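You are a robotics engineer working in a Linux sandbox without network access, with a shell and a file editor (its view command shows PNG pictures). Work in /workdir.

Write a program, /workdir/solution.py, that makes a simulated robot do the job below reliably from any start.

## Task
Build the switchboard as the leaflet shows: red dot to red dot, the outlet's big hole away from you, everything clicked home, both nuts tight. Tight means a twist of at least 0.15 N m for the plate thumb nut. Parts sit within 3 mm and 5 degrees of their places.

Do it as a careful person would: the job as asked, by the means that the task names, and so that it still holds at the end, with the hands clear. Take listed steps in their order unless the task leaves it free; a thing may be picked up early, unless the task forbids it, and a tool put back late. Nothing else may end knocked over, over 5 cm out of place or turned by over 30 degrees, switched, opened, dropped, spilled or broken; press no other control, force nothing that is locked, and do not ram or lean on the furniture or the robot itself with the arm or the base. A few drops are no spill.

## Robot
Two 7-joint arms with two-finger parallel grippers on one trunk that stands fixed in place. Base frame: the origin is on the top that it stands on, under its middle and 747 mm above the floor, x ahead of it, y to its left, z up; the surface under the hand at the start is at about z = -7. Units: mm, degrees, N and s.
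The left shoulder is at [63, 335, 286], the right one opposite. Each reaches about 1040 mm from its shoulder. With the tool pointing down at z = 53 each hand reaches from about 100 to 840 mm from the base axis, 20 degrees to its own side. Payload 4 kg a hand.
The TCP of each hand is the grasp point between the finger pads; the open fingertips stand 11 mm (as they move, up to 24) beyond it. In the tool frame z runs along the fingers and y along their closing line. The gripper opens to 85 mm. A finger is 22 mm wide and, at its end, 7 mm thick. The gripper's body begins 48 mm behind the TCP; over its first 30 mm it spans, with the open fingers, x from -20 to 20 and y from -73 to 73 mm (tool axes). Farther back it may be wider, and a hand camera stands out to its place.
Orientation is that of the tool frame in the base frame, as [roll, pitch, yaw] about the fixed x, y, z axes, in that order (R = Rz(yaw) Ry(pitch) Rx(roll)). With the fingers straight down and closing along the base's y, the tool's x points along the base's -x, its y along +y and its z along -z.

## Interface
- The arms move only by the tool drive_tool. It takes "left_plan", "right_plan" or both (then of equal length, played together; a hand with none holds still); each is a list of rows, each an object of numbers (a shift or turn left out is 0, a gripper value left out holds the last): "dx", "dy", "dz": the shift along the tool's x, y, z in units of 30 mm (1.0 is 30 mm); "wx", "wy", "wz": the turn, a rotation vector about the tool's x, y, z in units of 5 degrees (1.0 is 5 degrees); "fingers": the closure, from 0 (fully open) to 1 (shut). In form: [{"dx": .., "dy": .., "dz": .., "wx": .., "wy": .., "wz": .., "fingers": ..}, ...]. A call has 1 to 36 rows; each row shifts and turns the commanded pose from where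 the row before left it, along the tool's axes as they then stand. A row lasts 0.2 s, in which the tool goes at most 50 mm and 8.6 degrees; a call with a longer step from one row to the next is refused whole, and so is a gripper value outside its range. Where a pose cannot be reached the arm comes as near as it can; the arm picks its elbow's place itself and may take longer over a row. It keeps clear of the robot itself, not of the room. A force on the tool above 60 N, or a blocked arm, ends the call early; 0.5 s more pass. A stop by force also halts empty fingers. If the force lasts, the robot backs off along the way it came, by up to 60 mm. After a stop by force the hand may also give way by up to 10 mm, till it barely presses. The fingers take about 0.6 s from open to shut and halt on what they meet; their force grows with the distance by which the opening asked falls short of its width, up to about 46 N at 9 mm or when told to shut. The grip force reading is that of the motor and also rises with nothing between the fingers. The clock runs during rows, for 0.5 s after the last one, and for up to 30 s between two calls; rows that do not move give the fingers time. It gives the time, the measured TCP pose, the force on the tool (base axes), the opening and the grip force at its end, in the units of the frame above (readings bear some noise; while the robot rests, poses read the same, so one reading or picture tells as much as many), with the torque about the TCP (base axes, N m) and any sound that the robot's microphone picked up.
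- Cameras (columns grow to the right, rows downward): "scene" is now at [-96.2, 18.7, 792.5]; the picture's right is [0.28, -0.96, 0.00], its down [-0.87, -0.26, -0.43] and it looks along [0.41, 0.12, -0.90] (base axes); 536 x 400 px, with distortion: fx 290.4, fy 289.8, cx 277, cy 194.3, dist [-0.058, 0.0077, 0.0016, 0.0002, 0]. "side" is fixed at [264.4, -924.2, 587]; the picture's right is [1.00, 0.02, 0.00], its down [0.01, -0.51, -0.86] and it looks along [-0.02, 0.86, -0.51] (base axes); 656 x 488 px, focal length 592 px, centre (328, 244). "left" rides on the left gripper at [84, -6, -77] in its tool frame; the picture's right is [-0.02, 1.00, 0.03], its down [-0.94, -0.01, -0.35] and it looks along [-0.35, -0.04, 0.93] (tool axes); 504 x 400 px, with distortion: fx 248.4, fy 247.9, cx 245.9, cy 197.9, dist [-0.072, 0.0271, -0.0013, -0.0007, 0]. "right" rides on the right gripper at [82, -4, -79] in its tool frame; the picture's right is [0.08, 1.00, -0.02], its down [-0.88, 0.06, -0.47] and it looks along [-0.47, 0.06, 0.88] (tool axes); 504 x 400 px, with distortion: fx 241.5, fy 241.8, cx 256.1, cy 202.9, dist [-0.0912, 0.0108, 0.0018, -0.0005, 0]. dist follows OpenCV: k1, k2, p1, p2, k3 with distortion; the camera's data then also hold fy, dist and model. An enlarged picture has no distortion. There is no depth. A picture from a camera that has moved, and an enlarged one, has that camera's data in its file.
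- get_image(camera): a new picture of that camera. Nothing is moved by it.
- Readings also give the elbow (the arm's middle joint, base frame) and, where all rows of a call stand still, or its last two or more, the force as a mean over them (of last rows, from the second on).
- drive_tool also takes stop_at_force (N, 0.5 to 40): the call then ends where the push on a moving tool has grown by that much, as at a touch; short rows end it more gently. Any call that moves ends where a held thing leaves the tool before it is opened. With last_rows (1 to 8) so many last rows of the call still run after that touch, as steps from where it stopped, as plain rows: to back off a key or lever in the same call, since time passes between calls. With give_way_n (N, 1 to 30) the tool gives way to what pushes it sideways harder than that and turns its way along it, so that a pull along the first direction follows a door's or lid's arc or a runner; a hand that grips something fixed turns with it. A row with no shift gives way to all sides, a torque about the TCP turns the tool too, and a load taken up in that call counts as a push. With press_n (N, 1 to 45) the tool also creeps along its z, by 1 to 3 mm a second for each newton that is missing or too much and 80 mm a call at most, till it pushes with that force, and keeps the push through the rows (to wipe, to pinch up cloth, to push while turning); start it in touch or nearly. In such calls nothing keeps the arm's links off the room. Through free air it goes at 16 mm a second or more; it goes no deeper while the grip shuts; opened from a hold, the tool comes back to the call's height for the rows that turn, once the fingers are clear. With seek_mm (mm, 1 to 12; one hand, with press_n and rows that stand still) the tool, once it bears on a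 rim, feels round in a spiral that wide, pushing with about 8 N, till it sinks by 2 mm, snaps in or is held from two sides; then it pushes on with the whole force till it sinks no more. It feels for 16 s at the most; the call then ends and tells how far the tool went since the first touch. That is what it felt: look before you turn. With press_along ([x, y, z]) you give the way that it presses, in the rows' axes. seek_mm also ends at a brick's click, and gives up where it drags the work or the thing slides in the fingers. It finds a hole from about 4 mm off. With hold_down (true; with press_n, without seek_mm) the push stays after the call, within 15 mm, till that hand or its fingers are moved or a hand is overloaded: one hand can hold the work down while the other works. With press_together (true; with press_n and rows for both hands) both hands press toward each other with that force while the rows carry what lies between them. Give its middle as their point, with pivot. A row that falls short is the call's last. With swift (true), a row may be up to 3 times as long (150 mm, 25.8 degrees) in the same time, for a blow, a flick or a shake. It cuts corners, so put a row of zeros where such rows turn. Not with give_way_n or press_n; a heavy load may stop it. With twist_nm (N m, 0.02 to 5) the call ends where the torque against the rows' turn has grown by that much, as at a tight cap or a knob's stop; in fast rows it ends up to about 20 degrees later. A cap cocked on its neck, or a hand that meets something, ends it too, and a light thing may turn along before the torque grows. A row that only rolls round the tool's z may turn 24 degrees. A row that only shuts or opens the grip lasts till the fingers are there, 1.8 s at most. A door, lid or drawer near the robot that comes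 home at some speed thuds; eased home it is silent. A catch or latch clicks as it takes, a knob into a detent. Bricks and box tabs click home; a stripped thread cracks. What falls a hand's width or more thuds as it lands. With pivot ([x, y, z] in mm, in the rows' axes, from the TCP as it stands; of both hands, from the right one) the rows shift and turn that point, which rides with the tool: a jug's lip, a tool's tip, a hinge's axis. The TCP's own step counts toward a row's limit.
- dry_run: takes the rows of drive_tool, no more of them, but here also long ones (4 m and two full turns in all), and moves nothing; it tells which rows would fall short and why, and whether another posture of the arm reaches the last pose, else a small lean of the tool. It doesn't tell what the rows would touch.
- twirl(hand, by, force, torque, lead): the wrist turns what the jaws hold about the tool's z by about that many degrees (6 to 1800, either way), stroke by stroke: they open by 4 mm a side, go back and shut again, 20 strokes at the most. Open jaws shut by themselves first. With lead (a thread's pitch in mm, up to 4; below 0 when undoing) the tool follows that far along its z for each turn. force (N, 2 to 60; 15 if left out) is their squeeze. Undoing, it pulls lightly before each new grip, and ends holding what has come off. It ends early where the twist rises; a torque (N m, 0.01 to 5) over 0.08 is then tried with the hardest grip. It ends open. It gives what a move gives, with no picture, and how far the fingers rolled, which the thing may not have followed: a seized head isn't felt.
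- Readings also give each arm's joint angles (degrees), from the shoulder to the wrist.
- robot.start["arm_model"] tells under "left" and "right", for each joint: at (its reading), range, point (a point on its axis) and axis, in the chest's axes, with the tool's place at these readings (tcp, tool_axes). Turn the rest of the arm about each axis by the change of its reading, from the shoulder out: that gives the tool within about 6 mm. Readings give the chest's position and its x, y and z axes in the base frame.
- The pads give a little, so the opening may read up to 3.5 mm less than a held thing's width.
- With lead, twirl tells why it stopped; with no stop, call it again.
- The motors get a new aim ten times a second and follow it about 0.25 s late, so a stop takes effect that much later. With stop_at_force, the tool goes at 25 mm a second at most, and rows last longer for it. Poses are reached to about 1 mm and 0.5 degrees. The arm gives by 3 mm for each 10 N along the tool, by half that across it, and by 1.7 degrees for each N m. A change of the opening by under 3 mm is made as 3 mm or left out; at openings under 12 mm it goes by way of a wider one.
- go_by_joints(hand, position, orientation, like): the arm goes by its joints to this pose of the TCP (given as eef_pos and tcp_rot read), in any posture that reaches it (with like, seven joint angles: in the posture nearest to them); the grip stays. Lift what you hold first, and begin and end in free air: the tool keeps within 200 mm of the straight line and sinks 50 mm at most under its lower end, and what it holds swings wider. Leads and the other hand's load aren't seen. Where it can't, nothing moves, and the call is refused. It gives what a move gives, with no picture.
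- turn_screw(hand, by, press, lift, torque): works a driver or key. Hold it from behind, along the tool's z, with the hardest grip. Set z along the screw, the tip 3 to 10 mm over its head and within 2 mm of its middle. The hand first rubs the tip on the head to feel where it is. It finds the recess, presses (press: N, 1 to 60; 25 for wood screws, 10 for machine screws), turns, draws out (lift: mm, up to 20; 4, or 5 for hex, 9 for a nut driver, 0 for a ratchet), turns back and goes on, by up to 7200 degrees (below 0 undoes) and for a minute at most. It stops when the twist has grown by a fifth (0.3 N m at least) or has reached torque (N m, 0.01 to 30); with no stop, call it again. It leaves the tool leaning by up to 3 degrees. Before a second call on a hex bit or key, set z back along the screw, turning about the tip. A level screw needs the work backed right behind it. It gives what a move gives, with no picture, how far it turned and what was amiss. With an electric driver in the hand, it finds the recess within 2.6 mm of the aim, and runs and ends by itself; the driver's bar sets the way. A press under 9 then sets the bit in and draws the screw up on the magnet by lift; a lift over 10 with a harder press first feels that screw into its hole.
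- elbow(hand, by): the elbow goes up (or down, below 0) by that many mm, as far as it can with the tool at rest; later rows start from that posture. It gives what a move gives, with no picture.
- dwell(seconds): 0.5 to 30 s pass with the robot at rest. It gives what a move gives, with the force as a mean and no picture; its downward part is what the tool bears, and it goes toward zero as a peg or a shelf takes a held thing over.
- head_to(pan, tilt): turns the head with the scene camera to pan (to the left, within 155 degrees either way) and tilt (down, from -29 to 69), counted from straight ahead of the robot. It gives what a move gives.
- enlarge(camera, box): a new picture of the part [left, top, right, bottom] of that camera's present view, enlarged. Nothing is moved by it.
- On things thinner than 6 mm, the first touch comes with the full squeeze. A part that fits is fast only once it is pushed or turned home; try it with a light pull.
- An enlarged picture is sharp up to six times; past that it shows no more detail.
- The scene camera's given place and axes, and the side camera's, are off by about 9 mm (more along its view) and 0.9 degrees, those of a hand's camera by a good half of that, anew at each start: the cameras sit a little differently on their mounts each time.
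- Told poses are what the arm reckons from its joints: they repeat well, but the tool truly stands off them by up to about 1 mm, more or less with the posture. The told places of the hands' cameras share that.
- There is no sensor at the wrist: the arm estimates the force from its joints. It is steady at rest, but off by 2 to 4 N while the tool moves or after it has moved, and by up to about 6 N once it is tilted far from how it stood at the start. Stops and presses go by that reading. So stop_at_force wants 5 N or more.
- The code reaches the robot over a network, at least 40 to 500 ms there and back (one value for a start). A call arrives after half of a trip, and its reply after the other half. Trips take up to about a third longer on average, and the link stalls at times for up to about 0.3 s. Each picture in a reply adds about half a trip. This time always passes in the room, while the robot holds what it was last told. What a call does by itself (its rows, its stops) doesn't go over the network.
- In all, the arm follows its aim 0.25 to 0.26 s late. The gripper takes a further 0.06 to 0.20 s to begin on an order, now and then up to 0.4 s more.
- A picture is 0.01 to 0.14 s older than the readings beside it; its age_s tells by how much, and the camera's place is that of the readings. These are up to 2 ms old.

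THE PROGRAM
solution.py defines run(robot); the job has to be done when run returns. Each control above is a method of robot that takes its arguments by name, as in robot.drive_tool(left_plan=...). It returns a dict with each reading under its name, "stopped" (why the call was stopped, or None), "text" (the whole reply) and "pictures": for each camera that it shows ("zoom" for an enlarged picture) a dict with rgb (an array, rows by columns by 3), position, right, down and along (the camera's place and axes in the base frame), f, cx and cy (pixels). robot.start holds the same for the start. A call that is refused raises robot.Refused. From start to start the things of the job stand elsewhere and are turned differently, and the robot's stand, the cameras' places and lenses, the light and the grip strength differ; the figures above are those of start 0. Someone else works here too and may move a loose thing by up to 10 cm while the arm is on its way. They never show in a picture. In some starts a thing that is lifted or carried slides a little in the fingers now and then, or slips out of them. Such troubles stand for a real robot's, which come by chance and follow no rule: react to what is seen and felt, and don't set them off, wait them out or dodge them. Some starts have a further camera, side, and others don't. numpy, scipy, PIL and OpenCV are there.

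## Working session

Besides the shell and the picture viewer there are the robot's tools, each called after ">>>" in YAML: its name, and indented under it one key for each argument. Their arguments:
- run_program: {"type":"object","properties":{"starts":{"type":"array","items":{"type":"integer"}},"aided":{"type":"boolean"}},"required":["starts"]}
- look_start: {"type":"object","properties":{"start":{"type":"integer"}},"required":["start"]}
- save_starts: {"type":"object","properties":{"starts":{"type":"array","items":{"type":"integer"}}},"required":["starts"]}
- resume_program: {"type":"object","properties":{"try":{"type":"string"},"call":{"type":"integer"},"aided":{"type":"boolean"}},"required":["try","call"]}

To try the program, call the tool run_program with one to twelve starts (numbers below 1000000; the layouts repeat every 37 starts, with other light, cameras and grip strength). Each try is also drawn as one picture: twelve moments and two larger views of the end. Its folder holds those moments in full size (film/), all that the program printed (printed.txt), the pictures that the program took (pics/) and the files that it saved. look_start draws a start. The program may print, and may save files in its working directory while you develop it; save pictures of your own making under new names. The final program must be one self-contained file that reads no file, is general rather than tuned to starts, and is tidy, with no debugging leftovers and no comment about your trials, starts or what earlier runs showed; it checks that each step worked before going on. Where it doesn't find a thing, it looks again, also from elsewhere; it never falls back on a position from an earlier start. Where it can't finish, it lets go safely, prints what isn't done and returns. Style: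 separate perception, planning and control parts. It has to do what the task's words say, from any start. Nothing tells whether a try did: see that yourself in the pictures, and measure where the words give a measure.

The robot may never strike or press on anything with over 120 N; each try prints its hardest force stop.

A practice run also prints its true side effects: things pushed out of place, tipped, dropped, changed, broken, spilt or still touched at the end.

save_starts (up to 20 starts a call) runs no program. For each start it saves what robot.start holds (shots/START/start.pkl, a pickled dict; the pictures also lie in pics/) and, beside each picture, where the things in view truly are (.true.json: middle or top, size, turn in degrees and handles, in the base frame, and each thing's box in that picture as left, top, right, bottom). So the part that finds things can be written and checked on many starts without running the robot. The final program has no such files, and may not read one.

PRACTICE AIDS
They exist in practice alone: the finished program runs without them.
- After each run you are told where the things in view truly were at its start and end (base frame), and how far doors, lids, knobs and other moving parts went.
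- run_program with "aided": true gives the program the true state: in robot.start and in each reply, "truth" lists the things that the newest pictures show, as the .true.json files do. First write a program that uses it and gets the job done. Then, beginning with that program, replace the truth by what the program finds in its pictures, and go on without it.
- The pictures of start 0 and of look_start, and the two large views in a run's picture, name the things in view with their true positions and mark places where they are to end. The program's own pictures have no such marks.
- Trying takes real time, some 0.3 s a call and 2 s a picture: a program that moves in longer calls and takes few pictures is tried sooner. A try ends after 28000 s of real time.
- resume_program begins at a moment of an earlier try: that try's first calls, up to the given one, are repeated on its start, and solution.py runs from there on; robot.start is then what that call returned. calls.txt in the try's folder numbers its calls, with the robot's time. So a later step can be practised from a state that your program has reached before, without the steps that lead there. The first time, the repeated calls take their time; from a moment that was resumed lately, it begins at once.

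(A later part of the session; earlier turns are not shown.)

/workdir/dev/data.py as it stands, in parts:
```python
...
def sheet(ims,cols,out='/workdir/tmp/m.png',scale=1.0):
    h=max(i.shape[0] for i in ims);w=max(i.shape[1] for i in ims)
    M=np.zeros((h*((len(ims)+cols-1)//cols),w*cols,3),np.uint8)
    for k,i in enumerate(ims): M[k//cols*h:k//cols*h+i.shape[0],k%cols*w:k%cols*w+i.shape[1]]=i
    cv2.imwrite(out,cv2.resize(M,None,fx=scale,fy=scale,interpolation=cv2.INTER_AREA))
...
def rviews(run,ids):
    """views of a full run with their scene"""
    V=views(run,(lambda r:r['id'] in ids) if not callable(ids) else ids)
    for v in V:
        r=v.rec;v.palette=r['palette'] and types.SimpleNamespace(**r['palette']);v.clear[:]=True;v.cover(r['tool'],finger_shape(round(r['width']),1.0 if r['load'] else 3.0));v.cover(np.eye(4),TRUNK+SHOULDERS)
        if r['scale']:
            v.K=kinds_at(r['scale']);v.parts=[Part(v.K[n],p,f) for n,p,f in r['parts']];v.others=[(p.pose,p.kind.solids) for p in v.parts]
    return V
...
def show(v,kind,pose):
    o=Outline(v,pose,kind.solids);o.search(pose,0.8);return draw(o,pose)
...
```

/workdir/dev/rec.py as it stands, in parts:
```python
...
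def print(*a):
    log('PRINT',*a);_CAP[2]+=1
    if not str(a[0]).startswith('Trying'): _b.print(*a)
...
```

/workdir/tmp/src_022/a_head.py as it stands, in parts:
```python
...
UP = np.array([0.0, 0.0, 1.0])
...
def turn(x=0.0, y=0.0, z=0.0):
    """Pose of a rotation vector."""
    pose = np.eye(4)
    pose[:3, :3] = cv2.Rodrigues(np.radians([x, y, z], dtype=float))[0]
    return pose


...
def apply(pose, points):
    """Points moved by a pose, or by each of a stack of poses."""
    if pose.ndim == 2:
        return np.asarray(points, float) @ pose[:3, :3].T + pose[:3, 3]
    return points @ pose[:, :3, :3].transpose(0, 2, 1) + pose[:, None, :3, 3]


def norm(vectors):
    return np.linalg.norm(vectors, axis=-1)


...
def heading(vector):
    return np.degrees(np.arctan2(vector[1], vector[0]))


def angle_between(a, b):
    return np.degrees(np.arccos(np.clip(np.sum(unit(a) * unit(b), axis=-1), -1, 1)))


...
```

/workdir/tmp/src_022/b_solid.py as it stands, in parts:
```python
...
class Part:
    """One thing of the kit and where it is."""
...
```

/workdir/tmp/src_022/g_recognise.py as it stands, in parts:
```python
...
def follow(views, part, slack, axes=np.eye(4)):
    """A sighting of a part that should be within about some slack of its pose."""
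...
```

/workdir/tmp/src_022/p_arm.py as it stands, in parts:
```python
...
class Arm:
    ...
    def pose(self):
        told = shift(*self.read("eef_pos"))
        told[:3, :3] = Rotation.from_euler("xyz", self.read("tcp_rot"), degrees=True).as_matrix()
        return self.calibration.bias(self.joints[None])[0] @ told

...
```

View /workdir/tmp/m.png

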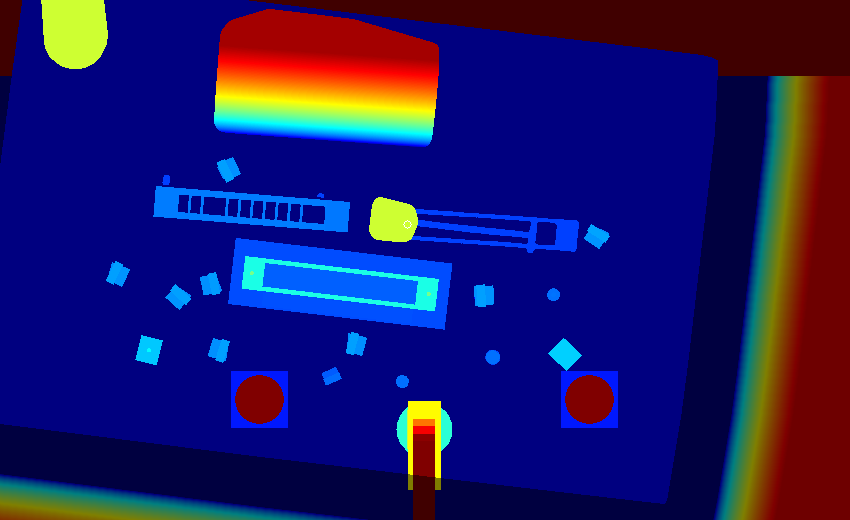

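```bash
cd /workdir && for s in 2 9; do echo "== $s"; awk '/ADVANCE nut/{f=1} f' runs/022_start$s/out.txt | grep -v "stops so far: [0-9]*$\| odd \|stopped in row.*changed by as much" | sed 's/array//g;s/\[ */[/g;s/  */ /g' | cut -c1-210 | grep -v " align \| confirm \| grip \| load " ; done
```

```text
== 2
[1612 c894] ADVANCE nut [133.7 283.7 0.4] rss 240 cpu 110
[1624 c897] mv left travel 41 [59.6 709.7 328.2] err [-0.3 -0.4 -1.8] 0.11 [-96 10 -7 91 1 78 -91]
[1624 c897] move nut right 9.0 [300. -22. -7.3] lean 11 w 23 43 togo 0.0
[1624 c898] NOFOLLOW right 45 [137.1 283. 21.7] row 23, 24, 25, 26 (row 23: the arm would meet the robot's body; short by 7.0 mm and 1.0 degrees; no clear posture reaches the last pose from here; it does with t
[1624 c899] NOFOLLOW right 47 [137.1 283. 21.7] row 24, 25, 26, 27 (row 24: the arm would meet the robot's body; short by 7.0 mm and 1.0 degrees; no clear posture reaches the last pose from here; it does with t
[1624 c900] NOFOLLOW right 41 [137.1 283. 21.7] row 21, 22, 23, 24 (row 21: the arm would meet the robot's body; short by 12.0 mm and 1.0 degrees; no clear posture reaches the last pose from here; it does with 
[1624 c901] NOFOLLOW right 43 [137.1 283. 21.7] row 22, 23, 24, 25 (row 22: the arm would meet the robot's body; short by 11.0 mm and 1.0 degrees; no clear posture reaches the last pose from here; it does with 
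[1624 c901] move nut right 9.0 [300. -22. -7.3] lean 11 w 23 43 togo 0.0
[1624 c902] NOFOLLOW right 45 [137.1 283. 21.7] row 23, 24, 25, 26 (row 23: the arm would meet the robot's body; short by 7.0 mm and 1.0 degrees; no clear posture reaches the last pose from here; it does with t
[1624 c903] NOFOLLOW right 47 [137.1 283. 21.7] row 24, 25, 26, 27 (row 24: the arm would meet the robot's body; short by 7.0 mm and 1.0 degrees; no clear posture reaches the last pose from here; it does with t
[1624 c904] NOFOLLOW right 41 [137.1 283. 21.7] row 21, 22, 23, 24 (row 21: the arm would meet the robot's body; short by 12.0 mm and 1.0 degrees; no clear posture reaches the last pose from here; it does with 
[1624 c905] NOFOLLOW right 43 [137.1 283. 21.7] row 22, 23, 24, 25 (row 22: the arm would meet the robot's body; short by 11.0 mm and 1.0 degrees; no clear posture reaches the last pose from here; it does with 
[1624 c905] move nut right 9.5 [132. 2. -7.3] lean 11 w 23 43 togo 0.0
[1624 c906] NOFOLLOW right 45 [137.1 283. 21.7] row 23, 24, 25, 26 (row 23: the arm would meet the robot's body; short by 7.0 mm and 1.0 degrees; no clear posture reaches the last pose from here; it does with t
[1624 c907] NOFOLLOW right 47 [137.1 283. 21.7] row 24, 25, 26, 27 (row 24: the arm would meet the robot's body; short by 7.0 mm and 1.0 degrees; no clear posture reaches the last pose from here; it does with t
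[1624 c908] NOFOLLOW right 41 [137.1 283. 21.7] row 21, 22, 23, 24 (row 21: the arm would meet the robot's body; short by 12.0 mm and 1.0 degrees; no clear posture reaches the last pose from here; it does with 
[1624 c909] NOFOLLOW right 43 [137.1 283. 21.7] row 22, 23, 24, 25 (row 22: the arm would meet the robot's body; short by 11.0 mm and 1.0 degrees; no clear posture reaches the last pose from here; it does with 
[1624 c909] move nut right 9.5 [132. 2. -7.3] lean 11 w 23 43 togo 0.0
[1624 c910] NOFOLLOW right 45 [137.1 283. 21.7] row 23, 24, 25, 26 (row 23: the arm would meet the robot's body; short by 7.0 mm and 1.0 degrees; no clear posture reaches the last pose from here; it does with t
[1624 c911] NOFOLLOW right 47 [137.1 283. 21.7] row 24, 25, 26, 27 (row 24: the arm would meet the robot's body; short by 7.0 mm and 1.0 degrees; no clear posture reaches the last pose from here; it does with t
[1624 c912] NOFOLLOW right 41 [137.1 283. 21.7] row 21, 22, 23, 24 (row 21: the arm would meet the robot's body; short by 12.0 mm and 1.0 degrees; no clear posture reaches the last pose from here; it does with 
[1624 c913] NOFOLLOW right 43 [137.1 283. 21.7] row 22, 23, 24, 25 (row 22: the arm would meet the robot's body; short by 11.0 mm and 1.0 degrees; no clear posture reaches the last pose from here; it does with 
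[1624 c913] move nut right 10.1 [540. 26. -7.3] lean 11 w 23 43 togo 0.0
[1624 c914] NOFOLLOW right 45 [137.1 283. 21.7] row 23, 24, 25, 26 (row 23: the arm would meet the robot's body; short by 7.0 mm and 1.0 degrees; no clear posture reaches the last pose from here; it does with t
[1624 c915] NOFOLLOW right 47 [137.1 283. 21.7] row 24, 25, 26, 27 (row 24: the arm would meet the robot's body; short by 7.0 mm and 1.0 degrees; no clear posture reaches the last pose from here; it does with t
[1624 c916] NOFOLLOW right 41 [137.1 283. 21.7] row 21, 22, 23, 24 (row 21: the arm would meet the robot's body; short by 12.0 mm and 1.0 degrees; no clear posture reaches the last pose from here; it does with 
[1624 c917] NOFOLLOW right 43 [137.1 283. 21.7] row 22, 23, 24, 25 (row 22: the arm would meet the robot's body; short by 11.0 mm and 1.0 degrees; no clear posture reaches the last pose from here; it does with 
[1624 c917] move nut right 10.1 [540. 26. -7.3] lean 11 w 23 43 togo 0.0
[1624 c918] NOFOLLOW right 45 [137.1 283. 21.7] row 23, 24, 25, 26 (row 23: the arm would meet the robot's body; short by 7.0 mm and 1.0 degrees; no clear posture reaches the last pose from here; it does with t
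[1624 c919] NOFOLLOW right 47 [137.1 283. 21.7] row 24, 25, 26, 27 (row 24: the arm would meet the robot's body; short by 7.0 mm and 1.0 degrees; no clear posture reaches the last pose from here; it does with t
[1624 c920] NOFOLLOW right 41 [137.1 283. 21.7] row 21, 22, 23, 24 (row 21: the arm would meet the robot's body; short by 12.0 mm and 1.0 degrees; no clear posture reaches the last pose from here; it does with 
[1624 c921] NOFOLLOW right 43 [137.1 283. 21.7] row 22, 23, 24, 25 (row 22: the arm would meet the robot's body; short by 11.0 mm and 1.0 degrees; no clear posture reaches the last pose from here; it does with 
[1624 c921] move nut right 10.1 [540. 26. -7.3] lean 11 w 23 43 togo 0.0
[1624 c922] NOFOLLOW right 45 [137.1 283. 21.7] row 23, 24, 25, 26 (row 23: the arm would meet the robot's body; short by 7.0 mm and 1.0 degrees; no clear posture reaches the last pose from here; it does with t
[1624 c923] NOFOLLOW right 47 [137.1 283. 21.7] row 24, 25, 26, 27 (row 24: the arm would meet the robot's body; short by 7.0 mm and 1.0 degrees; no clear posture reaches the last pose from here; it does with t
[1624 c924] NOFOLLOW right 41 [137.1 283. 21.7] row 21, 22, 23, 24 (row 21: the arm would meet the robot's body; short by 12.0 mm and 1.0 degrees; no clear posture reaches the last pose from here; it does with 
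[1624 c925] NOFOLLOW right 43 [137.1 283. 21.7] row 22, 23, 24, 25 (row 22: the arm would meet the robot's body; short by 11.0 mm and 1.0 degrees; no clear posture reaches the last pose from here; it does with 
[1624 c925] move nut right 10.1 [540. 26. -7.3] lean 11 w 23 43 togo 0.0
[1624 c926] NOFOLLOW right 45 [137.1 283. 21.7] row 23, 24, 25, 26 (row 23: the arm would meet the robot's body; short by 7.0 mm and 1.0 degrees; no clear posture reaches the last pose from here; it does with t
[1624 c927] NOFOLLOW right 47 [137.1 283. 21.7] row 24, 25, 26, 27 (row 24: the arm would meet the robot's body; short by 7.0 mm and 1.0 degrees; no clear posture reaches the last pose from here; it does with t
[1624 c928] NOFOLLOW right 41 [137.1 283. 21.7] row 21, 22, 23, 24 (row 21: the arm would meet the robot's body; short by 12.0 mm and 1.0 degrees; no clear posture reaches the last pose from here; it does with 
[1624 c929] NOFOLLOW right 43 [137.1 283. 21.7] row 22, 23, 24, 25 (row 22: the arm would meet the robot's body; short by 11.0 mm and 1.0 degrees; no clear posture reaches the last pose from here; it does with 
[1624 c929] PRINT Trying again: no hand can take the nut.
[1630 c930] mv right rise 1 [59.1 -710.9 328.1] err [0. 0. 0.] 0.00 [-68 10 26 92 -4 79 -84]
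[1630 c930] ADVANCE nut [133.7 283.7 0.4] rss 240 cpu 113
[1630 c930] move nut right 8.0 [300. -22. -7.3] lean 11 w 23 43 togo 0.0
[1630 c931] NOFOLLOW right 45 [137.1 283. 21.7] row 23, 24, 25, 26 (row 23: the arm would meet the robot's body; short by 6.0 mm and 1.0 degrees; no clear posture reaches the last pose from here; it does with t
[1630 c932] NOFOLLOW right 47 [137.1 283. 21.7] row 24, 25, 26, 27 (row 24: the arm would meet the robot's body; short by 6.0 mm and 1.0 degrees; no clear posture reaches the last pose from here; it does with t
[1630 c933] NOFOLLOW right 41 [137.1 283. 21.7] row 21, 22, 23, 24 (row 21: the arm would meet the robot's body; short by 11.0 mm and 1.0 degrees; no clear posture reaches the last pose from here; it does with 
[1630 c934] NOFOLLOW right 43 [137.1 283. 21.7] row 22, 23, 24, 25 (row 22: the arm would meet the robot's body; short by 11.0 mm and 1.0 degrees; no clear posture reaches the last pose from here; it does with 
[1630 c934] move nut right 8.0 [300. -22. -7.3] lean 11 w 23 43 togo 0.0
[1630 c935] NOFOLLOW right 45 [137.1 283. 21.7] row 23, 24, 25, 26 (row 23: the arm would meet the robot's body; short by 6.0 mm and 1.0 degrees; no clear posture reaches the last pose from here; it does with t
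[1630 c936] NOFOLLOW right 47 [137.1 283. 21.7] row 24, 25, 26, 27 (row 24: the arm would meet the robot's body; short by 6.0 mm and 1.0 degrees; no clear posture reaches the last pose from here; it does with t
[1630 c937] NOFOLLOW right 41 [137.1 283. 21.7] row 21, 22, 23, 24 (row 21: the arm would meet the robot's body; short by 11.0 mm and 1.0 degrees; no clear posture reaches the last pose from here; it does with 
[1630 c938] NOFOLLOW right 43 [137.1 283. 21.7] row 22, 23, 24, 25 (row 22: the arm would meet the robot's body; short by 11.0 mm and 1.0 degrees; no clear posture reaches the last pose from here; it does with 
[1630 c938] move nut right 8.5 [132. 2. -7.3] lean 11 w 23 43 togo 0.0
[1630 c939] NOFOLLOW right 45 [137.1 283. 21.7] row 23, 24, 25, 26 (row 23: the arm would meet the robot's body; short by 6.0 mm and 1.0 degrees; no clear posture reaches the last pose from here; it does with t
[1630 c940] NOFOLLOW right 47 [137.1 283. 21.7] row 24, 25, 26, 27 (row 24: the arm would meet the robot's body; short by 6.0 mm and 1.0 degrees; no clear posture reaches the last pose from here; it does with t
[1630 c941] NOFOLLOW right 41 [137.1 283. 21.7] row 21, 22, 23, 24 (row 21: the arm would meet the robot's body; short by 11.0 mm and 1.0 degrees; no clear posture reaches the last pose from here; it does with 
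[1630 c942] NOFOLLOW right 43 [137.1 283. 21.7] row 22, 23, 24, 25 (row 22: the arm would meet the robot's body; short by 11.0 mm and 1.0 degrees; no clear posture reaches the last pose from here; it does with 
[1630 c942] move nut right 8.5 [132. 2. -7.3] lean 11 w 23 43 togo 0.0
[1630 c943] NOFOLLOW right 45 [137.1 283. 21.7] row 23, 24, 25, 26 (row 23: the arm would meet the robot's body; short by 6.0 mm and 1.0 degrees; no clear posture reaches the last pose from here; it does with t
[1630 c944] NOFOLLOW right 47 [137.1 283. 21.7] row 24, 25, 26, 27 (row 24: the arm would meet the robot's body; short by 6.0 mm and 1.0 degrees; no clear posture reaches the last pose from here; it does with t
[1630 c945] NOFOLLOW right 41 [137.1 283. 21.7] row 21, 22, 23, 24 (row 21: the arm would meet the robot's body; short by 11.0 mm and 1.0 degrees; no clear posture reaches the last pose from here; it does with 
[1630 c946] NOFOLLOW right 43 [137.1 283. 21.7] row 22, 23, 24, 25 (row 22: the arm would meet the robot's body; short by 11.0 mm and 1.0 degrees; no clear posture reaches the last pose from here; it does with 
[1630 c946] move nut right 9.1 [540. 26. -7.3] lean 11 w 23 43 togo 0.0
[1630 c947] NOFOLLOW right 45 [137.1 283. 21.7] row 23, 24, 25, 26 (row 23: the arm would meet the robot's body; short by 6.0 mm and 1.0 degrees; no clear posture reaches the last pose from here; it does with t
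[1630 c948] NOFOLLOW right 47 [137.1 283. 21.7] row 24, 25, 26, 27 (row 24: the arm would meet the robot's body; short by 6.0 mm and 1.0 degrees; no clear posture reaches the last pose from here; it does with t
[1630 c949] NOFOLLOW right 41 [137.1 283. 21.7] row 21, 22, 23, 24 (row 21: the arm would meet the robot's body; short by 11.0 mm and 1.0 degrees; no clear posture reaches the last pose from here; it does with 
[1630 c950] NOFOLLOW right 43 [137.1 283. 21.7] row 22, 23, 24, 25 (row 22: the arm would meet the robot's body; short by 11.0 mm and 1.0 degrees; no clear posture reaches the last pose from here; it does with 
[1630 c950] move nut right 9.1 [540. 26. -7.3] lean 11 w 23 43 togo 0.0
[1630 c951] NOFOLLOW right 45 [137.1 283. 21.7] row 23, 24, 25, 26 (row 23: the arm would meet the robot's body; short by 6.0 mm and 1.0 degrees; no clear posture reaches the last pose from here; it does with t
[1630 c952] NOFOLLOW right 47 [137.1 283. 21.7] row 24, 25, 26, 27 (row 24: the arm would meet the robot's body; short by 6.0 mm and 1.0 degrees; no clear posture reaches the last pose from here; it does with t
[1630 c953] NOFOLLOW right 41 [137.1 283. 21.7] row 21, 22, 23, 24 (row 21: the arm would meet the robot's body; short by 11.0 mm and 1.0 degrees; no clear posture reaches the last pose from here; it does with 
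[1630 c954] NOFOLLOW right 43 [137.1 283. 21.7] row 22, 23, 24, 25 (row 22: the arm would meet the robot's body; short by 11.0 mm and 1.0 degrees; no clear posture reaches the last pose from here; it does with 
[1630 c954] move nut right 9.1 [540. 26. -7.3] lean 11 w 23 43 togo 0.0
[1630 c955] NOFOLLOW right 45 [137.1 283. 21.7] row 23, 24, 25, 26 (row 23: the arm would meet the robot's body; short by 6.0 mm and 1.0 degrees; no clear posture reaches the last pose from here; it does with t
[1630 c956] NOFOLLOW right 47 [137.1 283. 21.7] row 24, 25, 26, 27 (row 24: the arm would meet the robot's body; short by 6.0 mm and 1.0 degrees; no clear posture reaches the last pose from here; it does with t
[1630 c957] NOFOLLOW right 41 [137.1 283. 21.7] row 21, 22, 23, 24 (row 21: the arm would meet the robot's body; short by 11.0 mm and 1.0 degrees; no clear posture reaches the last pose from here; it does with 
[1630 c958] NOFOLLOW right 43 [137.1 283. 21.7] row 22, 23, 24, 25 (row 22: the arm would meet the robot's body; short by 11.0 mm and 1.0 degrees; no clear posture reaches the last pose from here; it does with 
[1630 c958] move nut right 9.1 [540. 26. -7.3] lean 11 w 23 43 togo 0.0
[1630 c959] NOFOLLOW right 45 [137.1 283. 21.7] row 23, 24, 25, 26 (row 23: the arm would meet the robot's body; short by 6.0 mm and 1.0 degrees; no clear posture reaches the last pose from here; it does with t
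[1630 c960] NOFOLLOW right 47 [137.1 283. 21.7] row 24, 25, 26, 27 (row 24: the arm would meet the robot's body; short by 6.0 mm and 1.0 degrees; no clear posture reaches the last pose from here; it does with t
[1630 c961] NOFOLLOW right 41 [137.1 283. 21.7] row 21, 22, 23, 24 (row 21: the arm would meet the robot's body; short by 11.0 mm and 1.0 degrees; no clear posture reaches the last pose from here; it does with 
[1630 c962] NOFOLLOW right 43 [137.1 283. 21.7] row 22, 23, 24, 25 (row 22: the arm would meet the robot's body; short by 11.0 mm and 1.0 degrees; no clear posture reaches the last pose from here; it does with 
< truncated lines 87-126 >
...ere; it does with t
[1638 c993] NOFOLLOW right 47 [137.1 283. 21.7] row 24, 25, 26, 27 (row 24: the arm would meet the robot's body; short by 6.0 mm and 1.0 degrees; no clear posture reaches the last pose from here; it does with t
[1638 c994] NOFOLLOW right 41 [137.1 283. 21.7] row 21, 22, 23, 24 (row 21: the arm would meet the robot's body; short by 11.0 mm and 1.0 degrees; no clear posture reaches the last pose from here; it does with 
[1638 c995] NOFOLLOW right 43 [137.1 283. 21.7] row 22, 23, 24, 25 (row 22: the arm would meet the robot's body; short by 11.0 mm and 1.0 degrees; no clear posture reaches the last pose from here; it does with 
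[1638 c995] PRINT Trying again: no hand can take the nut.
[1646 c996] mv right rise 1 [59.1 -710.9 328.1] err [0. 0. 0.] 0.00 [-68 10 26 92 -4 79 -84]
[1646 c996] ADVANCE nut [133.7 283.7 0.4] rss 240 cpu 120
[1646 c996] move nut right 10.8 [300. -22. -7.3] lean 21 w 23 43 togo 0.0
[1658 c999] mv right travel 44 [139.4 279.8 77.4] err [0.3 -0.6 0.1] 0.15 [58 54 -27 74 2 48 -106]
[1661 c1002] mv right trim 1 [138.6 280.3 50.8] err [-0.3 -0.2 0.4] 0.15 [58 56 -27 75 2 45 -106]
[1668 c1006] mv right rise 1 [138.8 280.3 47.2] err [-0.1 -0.2 -0.2] 0.11 [58 57 -27 75 3 45 -106]
[1673 c1008] mv right travel 20 [306.2 -22.3 42.8] err [-0.4 -0.3 -0.4] 0.15 [18 50 -35 100 14 52 -57]
[1674 c1010] mv right trim 1 [306.4 -22.4 28.7] err [-0.3 -0.4 -0.6] 0.19 [18 51 -34 100 15 50 -57]
[1677 c1011] laid False [0.1 -0.4 -0.6] [2.4 -2.1 4.2]
[1680 c1013] mv right rise 1 [306.5 -21.9 76.4] err [-0.1 0.1 0.1] 0.13 [17 47 -37 99 13 56 -57]
[1680 c1013] ADVANCE nut [300. -22. 1.] rss 240 cpu 123
[1687 c1015] mv right travel 30 [57.7 -709.8 328.5] err [-2.2 0.1 -1.5] 0.27 [-71 10 23 92 -4 78 -84]
[1687 c1015] move nut left 7.7 final lean 0 w 23 43 togo 0.0
[1694 c1017] mv left travel 32 [300. -21.9 75. ] err [0. 0.1 -0.8] 0.08 [24 44 -47 107 43 48 -95]
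[1698 c1018] posture left [55 33 0 108 0 37 -54] err [-0.2 -0.1 0.4]
[1700 c1021] mv left trim 1 [300. -22.7 48.8] err [-0. -0.3 -0.1] 0.17 [55 37 0 109 0 33 -55]
[1707 c1025] mv left rise 1 [300.3 -22.5 46.3] err [0.3 -0.1 0.4] 0.17 [55 37 0 109 0 32 -55]
[1713 c1027] mv left travel 26 [315.7 437.1 116.5] err [0.5 0.1 0.3] 0.11 [-42 17 -23 132 12 33 59]
[1717 c1031] mv left trim 1 [314.7 436.4 94.7] err [-0.4 -0.1 -0.3] 0.12 [-39 20 -21 134 16 28 56]
[1717 c1031] trimmed [-0.4 -0.1 10.2] [-0.1 -0. -0.1]
[1718 c1032] felt True [0.1 -0.1 5.8] [-0.2 1.3 0.2] [-0. -0.1 0.1]
[1776 c1033] .. fingers rolled: 720.0 strokes: 6
[1776 c1033] twirl None [-0.2 0.6 -2.3] [0.3 0.4 -0.3] 32.8
[1777 c1034] mv left trim 1 [315. 437.3 88. ] err [-0.1 0.8 -0. ] 0.31 [-39 21 -21 134 17 27 55]
[1835 c1035] .. fingers rolled: 720.0 strokes: 6
[1835 c1035] twirl None [-0.1 0.6 -4. ] [-0.5 0.4 -0.5] 32.1
[1836 c1036] mv left trim 1 [315.5 435.7 86.3] err [0.4 -0.8 -0. ] 0.22 [-38 21 -20 134 18 26 54]
[1874 c1037] .. fingers rolled: 353.0 strokes: 5 stopped: the twist at the wrist rose to the torque asked for
[1874 c1037] twirl the twist at the wrist rose to the torque asked for [-0.4 0.9 -5.1] [0.2 0.3 -15.3] 32.1
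[1877 c1039] mv left rise 1 [314.5 436.8 140.1] err [-0.2 -0.5 -0.1] 0.01 [-49 14 -31 129 12 38 74]
[1880 c1041] mv left travel 7 [271.3 479.4 227.1] err [0.3 0.2 0.3] 0.35 [-60 14 -29 110 5 73 98]
[1883 c1044] mv left travel 11 [298.7 620.1 210.2] err [0.4 -0.1 0.4] 0.37 [-78 27 -19 96 -11 72 94]
[1883 c1045] verify nut 2.2 0.4 -0.3 m 0.48 s 1.00 T [0.1 -0.3 -0.1] tilt 0
[1883 c1045] ACCEPT nut
[1883 c1045] ADVANCE nut [201.9 -56.1 0.7] rss 240 cpu 124
[1883 c1045] move nut left 3.8 final lean 0 w 23 43 togo 0.0
[1890 c1047] mv left travel 26 [200.7 -55.2 76.2] err [-1.3 0.9 0.7] 0.13 [53 35 -23 111 21 38 1]
[1893 c1050] mv left trim 1 [201. -56.2 48. ] err [-1. -0. -0.5] 0.14 [55 38 -20 112 23 33 0]
[1894 c1051] mv left trim 1 [202.1 -55.8 49. ] err [0.1 0.4 0.5] 0.05 [55 38 -21 112 23 34 0]
[1900 c1055] mv left rise 1 [202.1 -55.8 45.7] err [0.1 0.4 0.2] 0.14 [55 38 -20 112 23 33 0]
[1904 c1057] mv left travel 12 [277.6 92.1 116.1] err [0.3 -0.2 0.2] 0.27 [34 20 -15 124 9 35 -5]
[1907 c1061] mv left trim 1 [277.7 92.8 95.6] err [0.3 0. 0.5] 0.31 [35 23 -14 126 10 31 -7]
[1907 c1061] trimmed [0.3 0. 11.1] [0.1 0.1 -0.3]
[1909 c1062] felt True [0.6 0.1 5.4] [-1.7 -0.8 -0.7] [0.1 -0.3 0.1]
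[1957 c1063] .. fingers rolled: 720.0 strokes: 5
[1957 c1063] twirl None [-0.5 0.5 -1.8] [0.2 -0.1 179.5] 32.1
[1960 c1064] .. left hand out of reach, approached as far as the arm can: row 11 (row 11: joint 6, 7 at its end (1 is at the shoulder); short by 1.0 mm and 8.0 degrees)
[1960 c1064] mv left trim 1 [274.4 93.8 88.4] err [-3. 1. 0.3] 99.35 [8 95 -119 126 76 117 174]
[1963 c1066] mv left rise 1 [274.6 93.8 143.1] err [0.3 0. -0.3] 0.14 [9 88 -124 122 68 117 174]
[1963 c1066] PRINT Trying again: the left hand ended 3 mm and 99 degrees short.
[1964 c1067] mv left rise 1 [274.7 93.8 143.3] err [0.1 0. 0.2] 0.00 [8 88 -124 122 68 117 174]
[1964 c1067] ADVANCE nut [277.4 92.4 68.2] rss 240 cpu 124
[1964 c1067] move nut left 2.1 final lean 0 w 23 43 togo 0.0
[1974 c1070] mv left travel 41 [277.4 92.3 142.9] err [0.1 -0. -0.1] 0.38 [22 19 -31 122 15 42 -11]
[1976 c1071] posture left [45 16 -1 122 0 41 3] err [0.2 0.4 0.2]
[1979 c1074] mv left trim 1 [277. 92.6 116.3] err [-0.2 0.2 0.3] 0.20 [45 19 -1 125 1 34 3]
[2032 c1078] .. fingers rolled: 720.0 strokes: 5
[2032 c1078] twirl None [-0. 0.7 -1.5] [0.6 -0.9 -180. ] 32.1
[2037 c1079] mv left trim 1 [276.8 93.4 87.3] err [-0.5 1. 0.3] 0.30 [37 24 -12 126 10 29 -6]
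[2038 c1080] mv left trim 1 [276.8 92.8 87. ] err [-0.5 0.4 0. ] 0.35 [38 24 -12 126 11 29 -7]
[2069 c1081] .. fingers rolled: 375.0 strokes: 4 stopped: the twist at the wrist rose to the torque asked for
[2069 c1081] twirl the twist at the wrist rose to the torque asked for [0.5 0.3 -2.3] [0.5 0.3 -162. ] 32.1
[2071 c1083] mv left rise 1 [277.6 93.1 140.6] err [-0.2 0.3 -0.6] 0.01 [0 33 -67 122 40 51 122]
[2075 c1085] mv left travel 14 [308.8 158.4 204.3] err [0.1 0. -0.1] 0.04 [-3 35 -48 98 12 82 95]
[2078 c1086] posture left [26 26 -2 99 -5 80 118] err [0.2 0.3 0.4]
[2081 c1089] mv left travel 8 [378.7 36.9 151.5] err [0.1 0. 0.3] 0.29 [35 40 1 82 -11 78 95]
[2081 c1090] verify nut 2.2 0.1 1.2 m 0.55 s 0.89 T [0.4 -0.5 1.5] tilt 0
[2081 c1090] ACCEPT nut
[2092 c1093] mv left travel 45 [60. 709.5 330.4] err [0.1 -0.6 0.4] 0.19 [-30 31 95 93 -31 90 -52]
[2096 c1094] posture left [-86 9 4 91 0 79 -89] err [0.3 0.2 0.2]
[2096 c1094] PRINT The switchboard is built.
[2096 c1094] END rss 240 cpu 125
== 9
[2372 c1093] ADVANCE nut [138.3 196.9 0.6] rss 270 cpu 122
[2372 c1093] move nut right 0.9 final lean 0 w 21 41 togo 0.0
[2375 c1095] mv right travel 9 [137.9 195.6 73.4] err [-0.4 -1.3 -2.6] 0.42 [71 46 -17 85 15 51 -1]
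[2379 c1098] mv right trim 1 [138.5 196.3 48.2] err [0. -1. -0.7] 0.25 [71 48 -16 86 16 47 -2]
[2380 c1099] mv right trim 1 [137.2 197.2 47.9] err [-1.3 -0.1 -1. ] 0.20 [72 48 -16 86 16 47 -2]
[2382 c1100] mv right trim 1 [138.9 197.6 49.4] err [0.4 0.3 0.5] 0.31 [71 47 -16 86 16 47 -2]
[2389 c1104] mv right rise 1 [138.8 197.5 45.8] err [0.3 0.2 -0.1] 0.35 [71 48 -16 86 16 47 -2]
[2393 c1106] mv right travel 12 [300.9 244.6 110.3] err [0.3 0.3 -0.2] 0.36 [55 55 -26 59 23 70 47]
[2398 c1110] mv right trim 1 [300.5 244.5 89.8] err [-0.1 0.3 0.3] 0.27 [55 56 -26 61 24 66 47]
[2398 c1110] trimmed [-0.1 0.3 10.3] [-0. -0.1 0.2]
[2401 c1111] felt True [-0.6 0.2 5.2] [-1.1 -1. -0.1] [0.2 -0.2 0.1]
[2449 c1112] .. fingers rolled: 720.0 strokes: 5
[2449 c1112] twirl None [0.2 -0. -1.5] [0.5 -0.1 180. ] 31.2
[2453 c1113] .. right hand out of reach, approached as far as the arm can: row 12 (row 12: joint 7 at its end (1 is at the shoulder); short by 0.0 mm and 5.0 degrees)
[2453 c1113] mv right trim 1 [300.2 243.5 82.6] err [-0.4 -0.7 -0.6] 86.62 [95 82 98 64 -86 101 -175]
[2455 c1115] .. right hand out of reach, approached as far as the arm can: row 2 (row 2: joint 7 at its end (1 is at the shoulder); short by 13.0 mm and 0.0 degrees)
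[2455 c1115] mv right rise 1 [299.3 243.5 96.7] err [-0.9 0. -40.9] 0.40 [95 80 98 63 -85 101 -175]
[2455 c1115] PRINT Trying again: the right hand ended 41 mm and 0 degrees short.
[2457 c1116] .. right hand out of reach, approached as far as the arm can: row 2 (row 2: joint 7 at its end (1 is at the shoulder); short by 9.0 mm and 0.0 degrees)
[2457 c1116] mv right rise 1 [297.5 243.8 110.5] err [-1.8 0.3 -20.8] 0.14 [95 79 99 63 -85 103 -175]
[2457 c1116] ADVANCE nut [301. 244.5 62.1] rss 270 cpu 122
[2457 c1116] move nut right 1.9 final lean 0 w 21 41 togo 0.0
[2467 c1119] mv right travel 39 [301.3 244.5 138.3] err [0.4 0. 0.9] 0.20 [87 57 51 59 -42 79 64]
[2470 c1120] posture right [66 50 -1 58 1 70 40] err [-0.8 0.6 0.6]
[2475 c1123] mv right trim 1 [300.3 244.2 110.6] err [-0.4 -0.3 0.2] 0.23 [66 52 -1 60 1 67 40]
[2529 c1127] .. fingers rolled: 720.0 strokes: 5
[2529 c1127] twirl None [0.6 -0.4 -1. ] [0.3 -0.1 179.6] 31.7
[2533 c1128] .. right hand out of reach, approached as far as the arm can: row 10 (row 10: joint 7 at its end (1 is at the shoulder); short by 0.0 mm and 8.0 degrees)
[2533 c1128] mv right trim 1 [300.8 243.5 80.8] err [0. -0.9 -0.8] 106.18 [95 82 99 64 -87 102 -175]
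[2535 c1130] .. right hand out of reach, approached as far as the arm can: row 2 (row 2: joint 7 at its end (1 is at the shoulder); short by 13.0 mm and 0.0 degrees)
[2535 c1130] mv right rise 1 [299.6 243.1 95.1] err [-1.2 -0.4 -40.7] 0.54 [95 80 98 63 -85 101 -175]
[2535 c1130] PRINT Trying again: the right hand ended 41 mm and 1 degrees short.
[2537 c1131] .. right hand out of reach, approached as far as the arm can: row 2 (row 2: joint 7 at its end (1 is at the shoulder); short by 9.0 mm and 0.0 degrees)
[2537 c1131] mv right rise 1 [298. 243.8 110.3] err [-1.6 0.7 -20.9] 0.00 [95 79 99 62 -85 103 -175]
[2537 c1131] ADVANCE nut [301.1 244.6 60.2] rss 270 cpu 123
[2537 c1131] move nut right 2.7 final lean 0 w 21 41 togo 0.0
[2547 c1134] mv right travel 39 [301.8 244.6 135.5] err [0.6 -0. -0. ] 0.21 [87 57 51 60 -42 79 64]
[2551 c1137] mv right trim 1 [300.5 244.5 108.1] err [-0.5 0. -0.5] 0.09 [88 59 51 62 -43 76 66]
[2588 c1141] .. fingers rolled: 385.0 strokes: 4 stopped: the twist at the wrist rose to the torque asked for
[2588 c1141] twirl the twist at the wrist rose to the torque asked for [0.5 -0.5 -0.7] [0.1 0. 174.1] 31.2
[2592 c1143] mv right rise 1 [301.5 244.4 135. ] err [0. 0.4 -0.1] 0.01 [87 57 52 60 -43 79 -120]
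[2604 c1146] mv right travel 40 [64.7 -712.1 328.3] err [4.8 -2.2 -1.7] 0.36 [-31 24 85 92 -24 85 -61]
[2608 c1147] posture right [-86 10 4 90 -1 79 -89] err [0.3 -0.2 0.5]
[2614 c1149] mv left travel 23 [363.3 183.1 294.4] err [-0.2 -0.4 -0.2] 0.10 [-12 19 -32 93 -8 84 -162]
[2617 c1150] posture left [11 16 0 94 -16 86 -152] err [-0.7 -0. 0.2]
[2622 c1153] mv left travel 16 [411.1 99.6 199.4] err [-0.5 -0.9 -0.3] 0.28 [28 38 -14 77 11 88 -103]
[2622 c1154] verify nut 2.2 0.6 0.5 m 0.35 s 0.95 T [-1. 0.3 0.6] tilt 0
[2622 c1154] ACCEPT nut
[2622 c1154] ADVANCE nut [144.9 -89.4 0.4] rss 270 cpu 123
[2622 c1154] move nut left 1.2 final lean 0 w 21 41 togo 0.0
[2629 c1156] mv left travel 21 [144.2 -89.3 75.4] err [-0.7 0.2 -0.4] 0.17 [49 43 -44 107 40 47 -55]
[2632 c1157] posture left [77 34 0 108 0 38 -19] err [-0.7 0.5 0.2]
[2636 c1160] mv left trim 1 [144.9 -88.9 47.8] err [0.2 0.2 -1. ] 0.31 [78 37 0 109 1 33 -19]
[2638 c1161] mv left trim 1 [143.6 -89.4 49.6] err [-1.1 -0.3 0.8] 0.32 [77 37 -1 109 0 33 -19]
[2639 c1162] mv left trim 1 [145.4 -89.1 48.3] err [0.7 -0. -0.5] 0.33 [77 37 -1 109 0 33 -19]
[2646 c1166] mv left rise 1 [145.6 -89.6 45.8] err [0.9 -0.5 -0. ] 0.25 [77 37 0 109 1 33 -19]
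[2650 c1168] mv left travel 10 [263.9 -73.3 110.7] err [0.3 -0.5 0.3] 0.25 [63 32 0 101 0 45 -11]
[2655 c1172] mv left trim 1 [263.8 -73.2 89.1] err [0.2 -0.3 -0.2] 0.28 [63 34 0 102 0 42 -11]
[2655 c1172] trimmed [0.2 -0.3 9.8] [0. -0.1 -0.2]
[2657 c1173] felt True [-0.1 0.4 4.9] [-0.2 -0.5 2.6] [0.1 -0.1 -0. ]
[2705 c1174] .. fingers rolled: 720.0 strokes: 5
[2705 c1174] twirl None [0.2 0. -2.1] [-0.1 -0.9 180. ] 31.2
[2709 c1175] .. left hand out of reach, approached as far as the arm can: row 10 (row 10: joint 6, 7 at its end (1 is at the shoulder); short by 1.0 mm and 8.0 degrees)
[2709 c1175] mv left trim 1 [265.2 -71.3 82. ] err [1.6 1.5 -0.1] 107.91 [28 96 -116 101 91 117 175]
[2712 c1177] mv left rise 1 [265. -71.4 137.2] err [-0.2 -0.1 0.2] 0.14 [27 87 -115 98 83 115 175]
[2712 c1177] PRINT Trying again: the left hand ended 2 mm and 108 degrees short.
[2713 c1178] mv left rise 1 [265. -71.3 136.9] err [0. 0.1 -0.3] 0.00 [27 87 -115 98 83 115 175]
[2713 c1178] ADVANCE nut [263.7 -72.5 61.8] rss 270 cpu 124
[2713 c1178] move nut left 1.5 final lean 0 w 21 41 togo 0.0
[2724 c1181] mv left travel 39 [263.3 -73.1 137. ] err [-0.2 -0.4 -0.2] 0.48 [42 34 -31 98 21 53 -30]
[2726 c1182] posture left [62 30 -1 99 0 50 -11] err [-1.2 -0.2 0.1]
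[2730 c1185] mv left trim 1 [263. -72.6 110.4] err [-0.4 -0.1 0.3] 0.36 [62 32 0 102 1 45 -12]
[2785 c1189] .. fingers rolled: 720.0 strokes: 5
[2785 c1189] twirl None [0.6 -0.4 -2. ] [-0.5 0.3 179.9] 30.4
[2788 c1190] .. left hand out of reach, approached as far as the arm can: row 10 (row 10: joint 6, 7 at its end (1 is at the shoulder); short by 0.0 mm and 8.0 degrees)
[2788 c1190] mv left trim 1 [264.5 -72.9 80.8] err [1. -0.4 0.1] 108.35 [28 97 -116 102 91 117 175]
[2792 c1192] mv left rise 1 [264.7 -72.6 136.1] err [0.2 0.3 0.3] 0.10 [27 87 -115 98 83 114 175]
[2792 c1192] PRINT Trying again: the left hand ended 1 mm and 108 degrees short.
[2793 c1193] mv left rise 1 [264.8 -72.6 136.1] err [0.1 -0. -0. ] 0.00 [27 87 -115 98 83 114 175]
[2793 c1193] ADVANCE nut [263.6 -72.2 60. ] rss 270 cpu 124
[2793 c1193] move nut left 3.4 final lean 0 w 21 41 togo 0.0
[2801 c1195] mv left travel 34 [262.7 -72.3 135.7] err [-0.4 -0. 0.3] 0.41 [36 36 -41 99 29 54 2]
[2804 c1196] posture left [62 30 -1 100 1 49 27] err [-0.4 0.1 0.2]
[2808 c1199] mv left trim 1 [262.8 -72.9 108. ] err [-0.5 -0.5 -0.4] 0.29 [62 32 -1 101 1 45 27]
[2852 c1203] .. fingers rolled: 373.0 strokes: 5 stopped: the twist at the wrist rose to the torque asked for
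[2852 c1203] twirl the twist at the wrist rose to the torque asked for [0.7 0.3 -0.8] [0.5 -0.2 -32.6] 29.1
[2856 c1205] mv left rise 1 [264. -71.9 134.9] err [-0.2 0.1 -0.1] 0.10 [48 32 -22 99 16 50 46]
[2860 c1207] mv left travel 11 [237.4 -38.8 257.1] err [-0.7 -0.2 -0.1] 0.21 [45 20 -16 92 -3 72 15]
[2864 c1210] mv left travel 9 [406.7 1.9 251.2] err [-0.9 0.6 0. ] 0.20 [30 30 -7 78 -9 77 12]
[2864 c1211] verify nut 2.2 0.3 0.4 m 0.29 s 0.98 T [-0.5 -0.6 0.4] tilt 0
[2864 c1211] ACCEPT nut
[2873 c1213] mv left travel 35 [58. 709.6 327.6] err [-1.9 -0.5 -2.4] 0.48 [-39 16 67 92 -15 81 -71]
[2877 c1214] posture left [-87 9 4 91 -1 79 -88] err [0.6 -0.4 -0.1]
[2877 c1214] PRINT The switchboard is built.
[2877 c1214] END rss 270 cpu 125
```

```bash
cd /workdir && cat > dev/t33.py <<'E'
from data import *
ims=[]
for run,ids in (('022_start9',[414,425,486]),('022_start8',[667,671,687,761]),('022_start2',range(425,438))):
  for v in rviews(run,ids):
    r=v.rec;t=np.array(r['args'][0])
    if r['load']: k=v.K[r['load'][0]];pose=r['tool']@r['load'][1]
    else: p=min(v.parts,key=lambda p:norm(p.middle-t));k,pose=p.kind,p.pose;v.others=[o for o in v.others if o[0] is not p.pose]
    im=show(v,k,pose);im[~v.clear]//=2;cv2.putText(im,f'{run[-1]} {v.id} {r["tag"][0]}',(5,20),0,0.7,(0,255,255),2);ims.append(im)
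sheet(ims,4,scale=0.6)
E
export OMP_NUM_THREADS=1; python dev/t33.py;  grep "c4[1-9][0-9]\] confirm" runs/022_start9/out.txt | cut -c1-100; awk '/ c6[4-9][0-9]\]/' runs/022_start8/out.txt | grep -v " mv \|stops so\|posture" | sed 's/array//g;s/\[ */[/g;s/  */ /g' | cut -c1-150
```

```text
[907 c414] confirm [ 0. -0.  0.] [-0.  0. -0.] m 0.00 s 0.00 T [-0.5  0.1 -0.5] tilt 90
[933 c426] confirm [-0. -0.  0.] [ 0.  0. -0.] m 0.00 s 0.00 T [-0.7  0.3  0.2] tilt 90
[959 c438] confirm [0. 0. 0.] [-0.  0.  0.] m 0.00 s 0.00 T [-0.8  0.3  0.2] tilt 90
[986 c450] confirm [-0. -0. -0.] [ 0. -0.  0.] m 0.00 s 0.00 T [-0.6  0.1  0.6] tilt 90
[1012 c462] confirm [0. 0. 0.] [-0. -0.  0.] m 0.00 s 0.00 T [-0.7  0.   0.4] tilt 90
[1040 c474] confirm [-0. -0.  0.] [ 0. -0. -0.] m 0.00 s 0.00 T [-0.7 -0.   0. ] tilt 90
[1066 c486] confirm [ 0. -0.  0.] [ 0.  0. -0.] m 0.00 s 0.00 T [-0.8  0.3 -0.1] tilt 90
[1240 c641] trimmed [-0.2 -0.3 20.4] [-0.1 -0.2 0.1]
[1243 c642] felt True [0. 0.3 11.1] [-0.8 -1.3 2.2] [0.2 -0.1 -0.1]
[1246 c644] pressed 22 [0.6 -0.2 -0.2]
[1246 c644] ACCEPT switch
[1250 c646] ADVANCE switch [23.4 142.5 2.5] rss 241 cpu 77
[1250 c646] move switch right 28.1 [157.3 146. 3.1] lean 0 w 43 63 togo 1.0
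[1256 c649] confirm [0.3 -0. -0. ] [0. -0. -0.3] m 0.71 s 0.98 T [-0.2 -0.5 -1.5] tilt 90
[1265 c654] grip 0.1 [-0.1 0.6 0.5] [-0.5 -0.2 1.8] 40.1
[1271 c659] load [-0.1 0. -0.5] [0. 0.3 -0. ] m 0.67 s 0.96 T [-0.4 -0.2 -1.1] tilt 92
[1275 c661] laid False [0.4 0.5 0.3] [-0.6 -1. 5.9]
[1279 c663] ADVANCE switch [156. 146. 3.1] rss 241 cpu 79
[1279 c663] move switch right 9.8 [156. 170. 7.9] lean 28 w 43 63 togo 0.0
[1291 c667] confirm [7.1 0.1 -3.8] [-0.9 0.3 -1. ] m 0.73 s 0.61 T [4.1 0.1 -4.7] tilt 83
[1291 c667] PRINT Trying again: the switch has shifted.
[1293 c668] ADVANCE switch [163.1 146.1 -0.7] rss 256 cpu 82
[1293 c668] move switch right 15.5 [156. 170. 7.9] lean 28 w 43 63 togo 0.0
[1298 c671] confirm [3.8 -1.7 -2. ] [-1.2 3.7 -3.6] m 0.73 s 0.62 T [8. -1.6 -6.7] tilt 83
[1305 c675] grip 0.8 [0.5 -0.5 0.8] [-1.7 -1.9 4.8] 40.5
[1313 c680] load [-0.4 -0. 0. ] [-0. 0.1 0. ] m 0.68 s 0.51 T [-5.7 0.2 -9.3] tilt 5
[1317 c682] laid False [0.4 0.3 -2.2] [2.1 -3.8 1.4]
[1320 c684] ADVANCE switch [156. 170. 9.2] rss 256 cpu 85
[1320 c684] move switch right 4.5 final lean 0 w 43 63 togo 0.0
[1324 c687] confirm [4.9 -2. -0. ] [-1.2 3.2 1.9] m 0.79 s 0.82 T [-0.1 -0. -0.8] tilt 0
[1324 c687] PRINT Trying again: the switch has shifted.
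[1326 c688] ADVANCE switch [160.9 168. 9.2] rss 256 cpu 85
[1326 c688] move switch right 5.2 final lean 1 w 43 63 togo 0.0
[1328 c691] confirm [0. -0.1 0. ] [0. -0. -0.] m 0.79 s 0.82 T [-0.1 -0.2 -0.8] tilt 0
[1335 c695] grip 0.1 [0.2 0.5 0.1] [-0.2 -2. 0.6] 40.9
```

View /workdir/tmp/m.png

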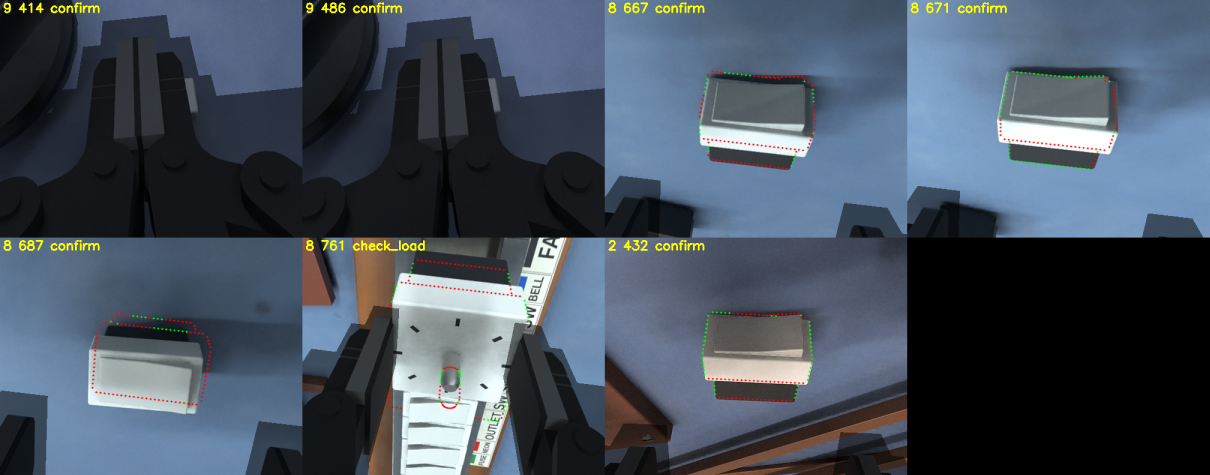

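```bash
cd /workdir && cat > dev/t34.py <<'E'
from data import *
NAME={'fuse module':'fuse','indicator module':'indicator','outlet module':'outlet','switch module':'switch','bell push module':'bell push','fan regulator module':'regulator','fuse carrier':'carrier','regulator cap':'cap','plate thumb nut':'nut','module grid':'grid','face plate':'plate'}
def true(r,m):
    t=r['truth'];t=t['things'] if isinstance(t,dict) else t
    return min(t,key=lambda t:norm(m-t['centre']))
if __name__=='__main__':
 for run in ('022_start8','022_start9','022_start2','022_start3'):
  E=[]
  for v in rviews(run,lambda r:r['tag'][0]==sys.argv[1]):
    r=v.rec;t=np.array(r['args'][0])
    if r['width']<5: continue
    if r['load']:
        p=Part(v.K[r['load'][0]],r['tool']@r['load'][1]);ax=turn(z=heading(r['tool'][:3,1])-90)
        A=follow([v],p,(2,1,3,1,3,.5) if p.kind.long else (2,1,4,1,6,1),ax);B=follow([v],p,(3,.3,4,1,3,.5) if p.kind.long else (4,0.3,5,1,10,1),ax)
    else:
        p=min(v.parts,key=lambda p:norm(p.middle-t));v.others=[o for o in v.others if o[0] is not p.pose];ax=turn(z=heading(p.pose[:3,0]))
        A=follow([v],p,(4,3,1,1,.3,1) if p.kind.long else (4,4,1,1,1,8),ax);B=follow([v],p,(4,3,0,2,.3,1) if p.kind.long else (4,4,0,5,5,8),ax)
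    T=true(r,p.middle);e=[apply(x.pose,p.kind.middle)-T['centre'] for x in (p,A,B)];E.append(norm(np.array(e)))
    if max(E[-1])>2.2 or min(A.support,B.support)<.75: print(run[-1],v.id,p.kind.name,*e,f'{A.support:.2f} {B.support:.2f} m {A.match:.2f} {B.match:.2f}',T['tilt'],*[round(angle_between(x.pose[:3,2],UP)) for x in (p,A,B)])
  print(len(E),np.median(E,0))
E
export OMP_NUM_THREADS=1; python dev/t34.py confirm > tmp/a.txt & python dev/t34.py check_load > tmp/b.txt; wait; cat tmp/a.txt tmp/b.txt
```

```text
8 667 switch [-3.    0.   -0.92] [ 4.13  0.05 -4.71] [ 0.33  0.19 -0.92] 0.61 0.98 m 0.73 0.79 83 90 90 83
8 671 switch [ 4.13  0.05 -4.71] [ 7.97 -1.62 -6.71] [ 5.51 -0.43 -4.71] 0.62 0.60 m 0.73 0.73 83 90 86 84
8 687 switch [-5.    2.   -0.78] [-0.13 -0.05 -0.78] [ 0.1   0.86 -0.78] 0.82 0.95 m 0.79 0.80 0 0 3 4
33 [0.82 0.81 0.83]
9 906 bell push [-0.77 -1.3  -0.47] [-1.25  1.05 -2.52] [-0.89 -0.59 -0.47] 0.78 0.92 m 0.73 0.71 90 86 87 89
36 [1.01 0.98 0.99]
29 [0.93 0.88 0.88]
22 [0.99 0.76 0.76]
8 680 switch [-5.87  0.18 -8.99] [-5.72  0.18 -9.32] [-18.28   0.58 -31.65] 0.51 0.70 m 0.68 0.75 5 0 0 2
8 761 regulator [-0.47  0.8   6.11] [ 0.64  4.73 -5.36] [-0.59  2.87 -3.01] 0.42 0.40 m 0.18 0.16 3 0 2 4
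32 [0.74 0.74 0.74]
9 1037 cap [0.02 0.64 3.68] [0.3  0.67 1.05] [0.17 0.73 1.03] 1.00 1.00 m 0.70 0.70 0 0 1 1
32 [0.81 0.79 0.77]
2 577 switch [ 0.25 -0.24  2.88] [ 0.2  -0.66  1.23] [ 0.14 -1.14  1.49] 0.87 0.88 m 0.05 0.04 1 0 0 0
27 [1.01 0.89 0.89]
22 [0.69 0.71 0.7 ]
```

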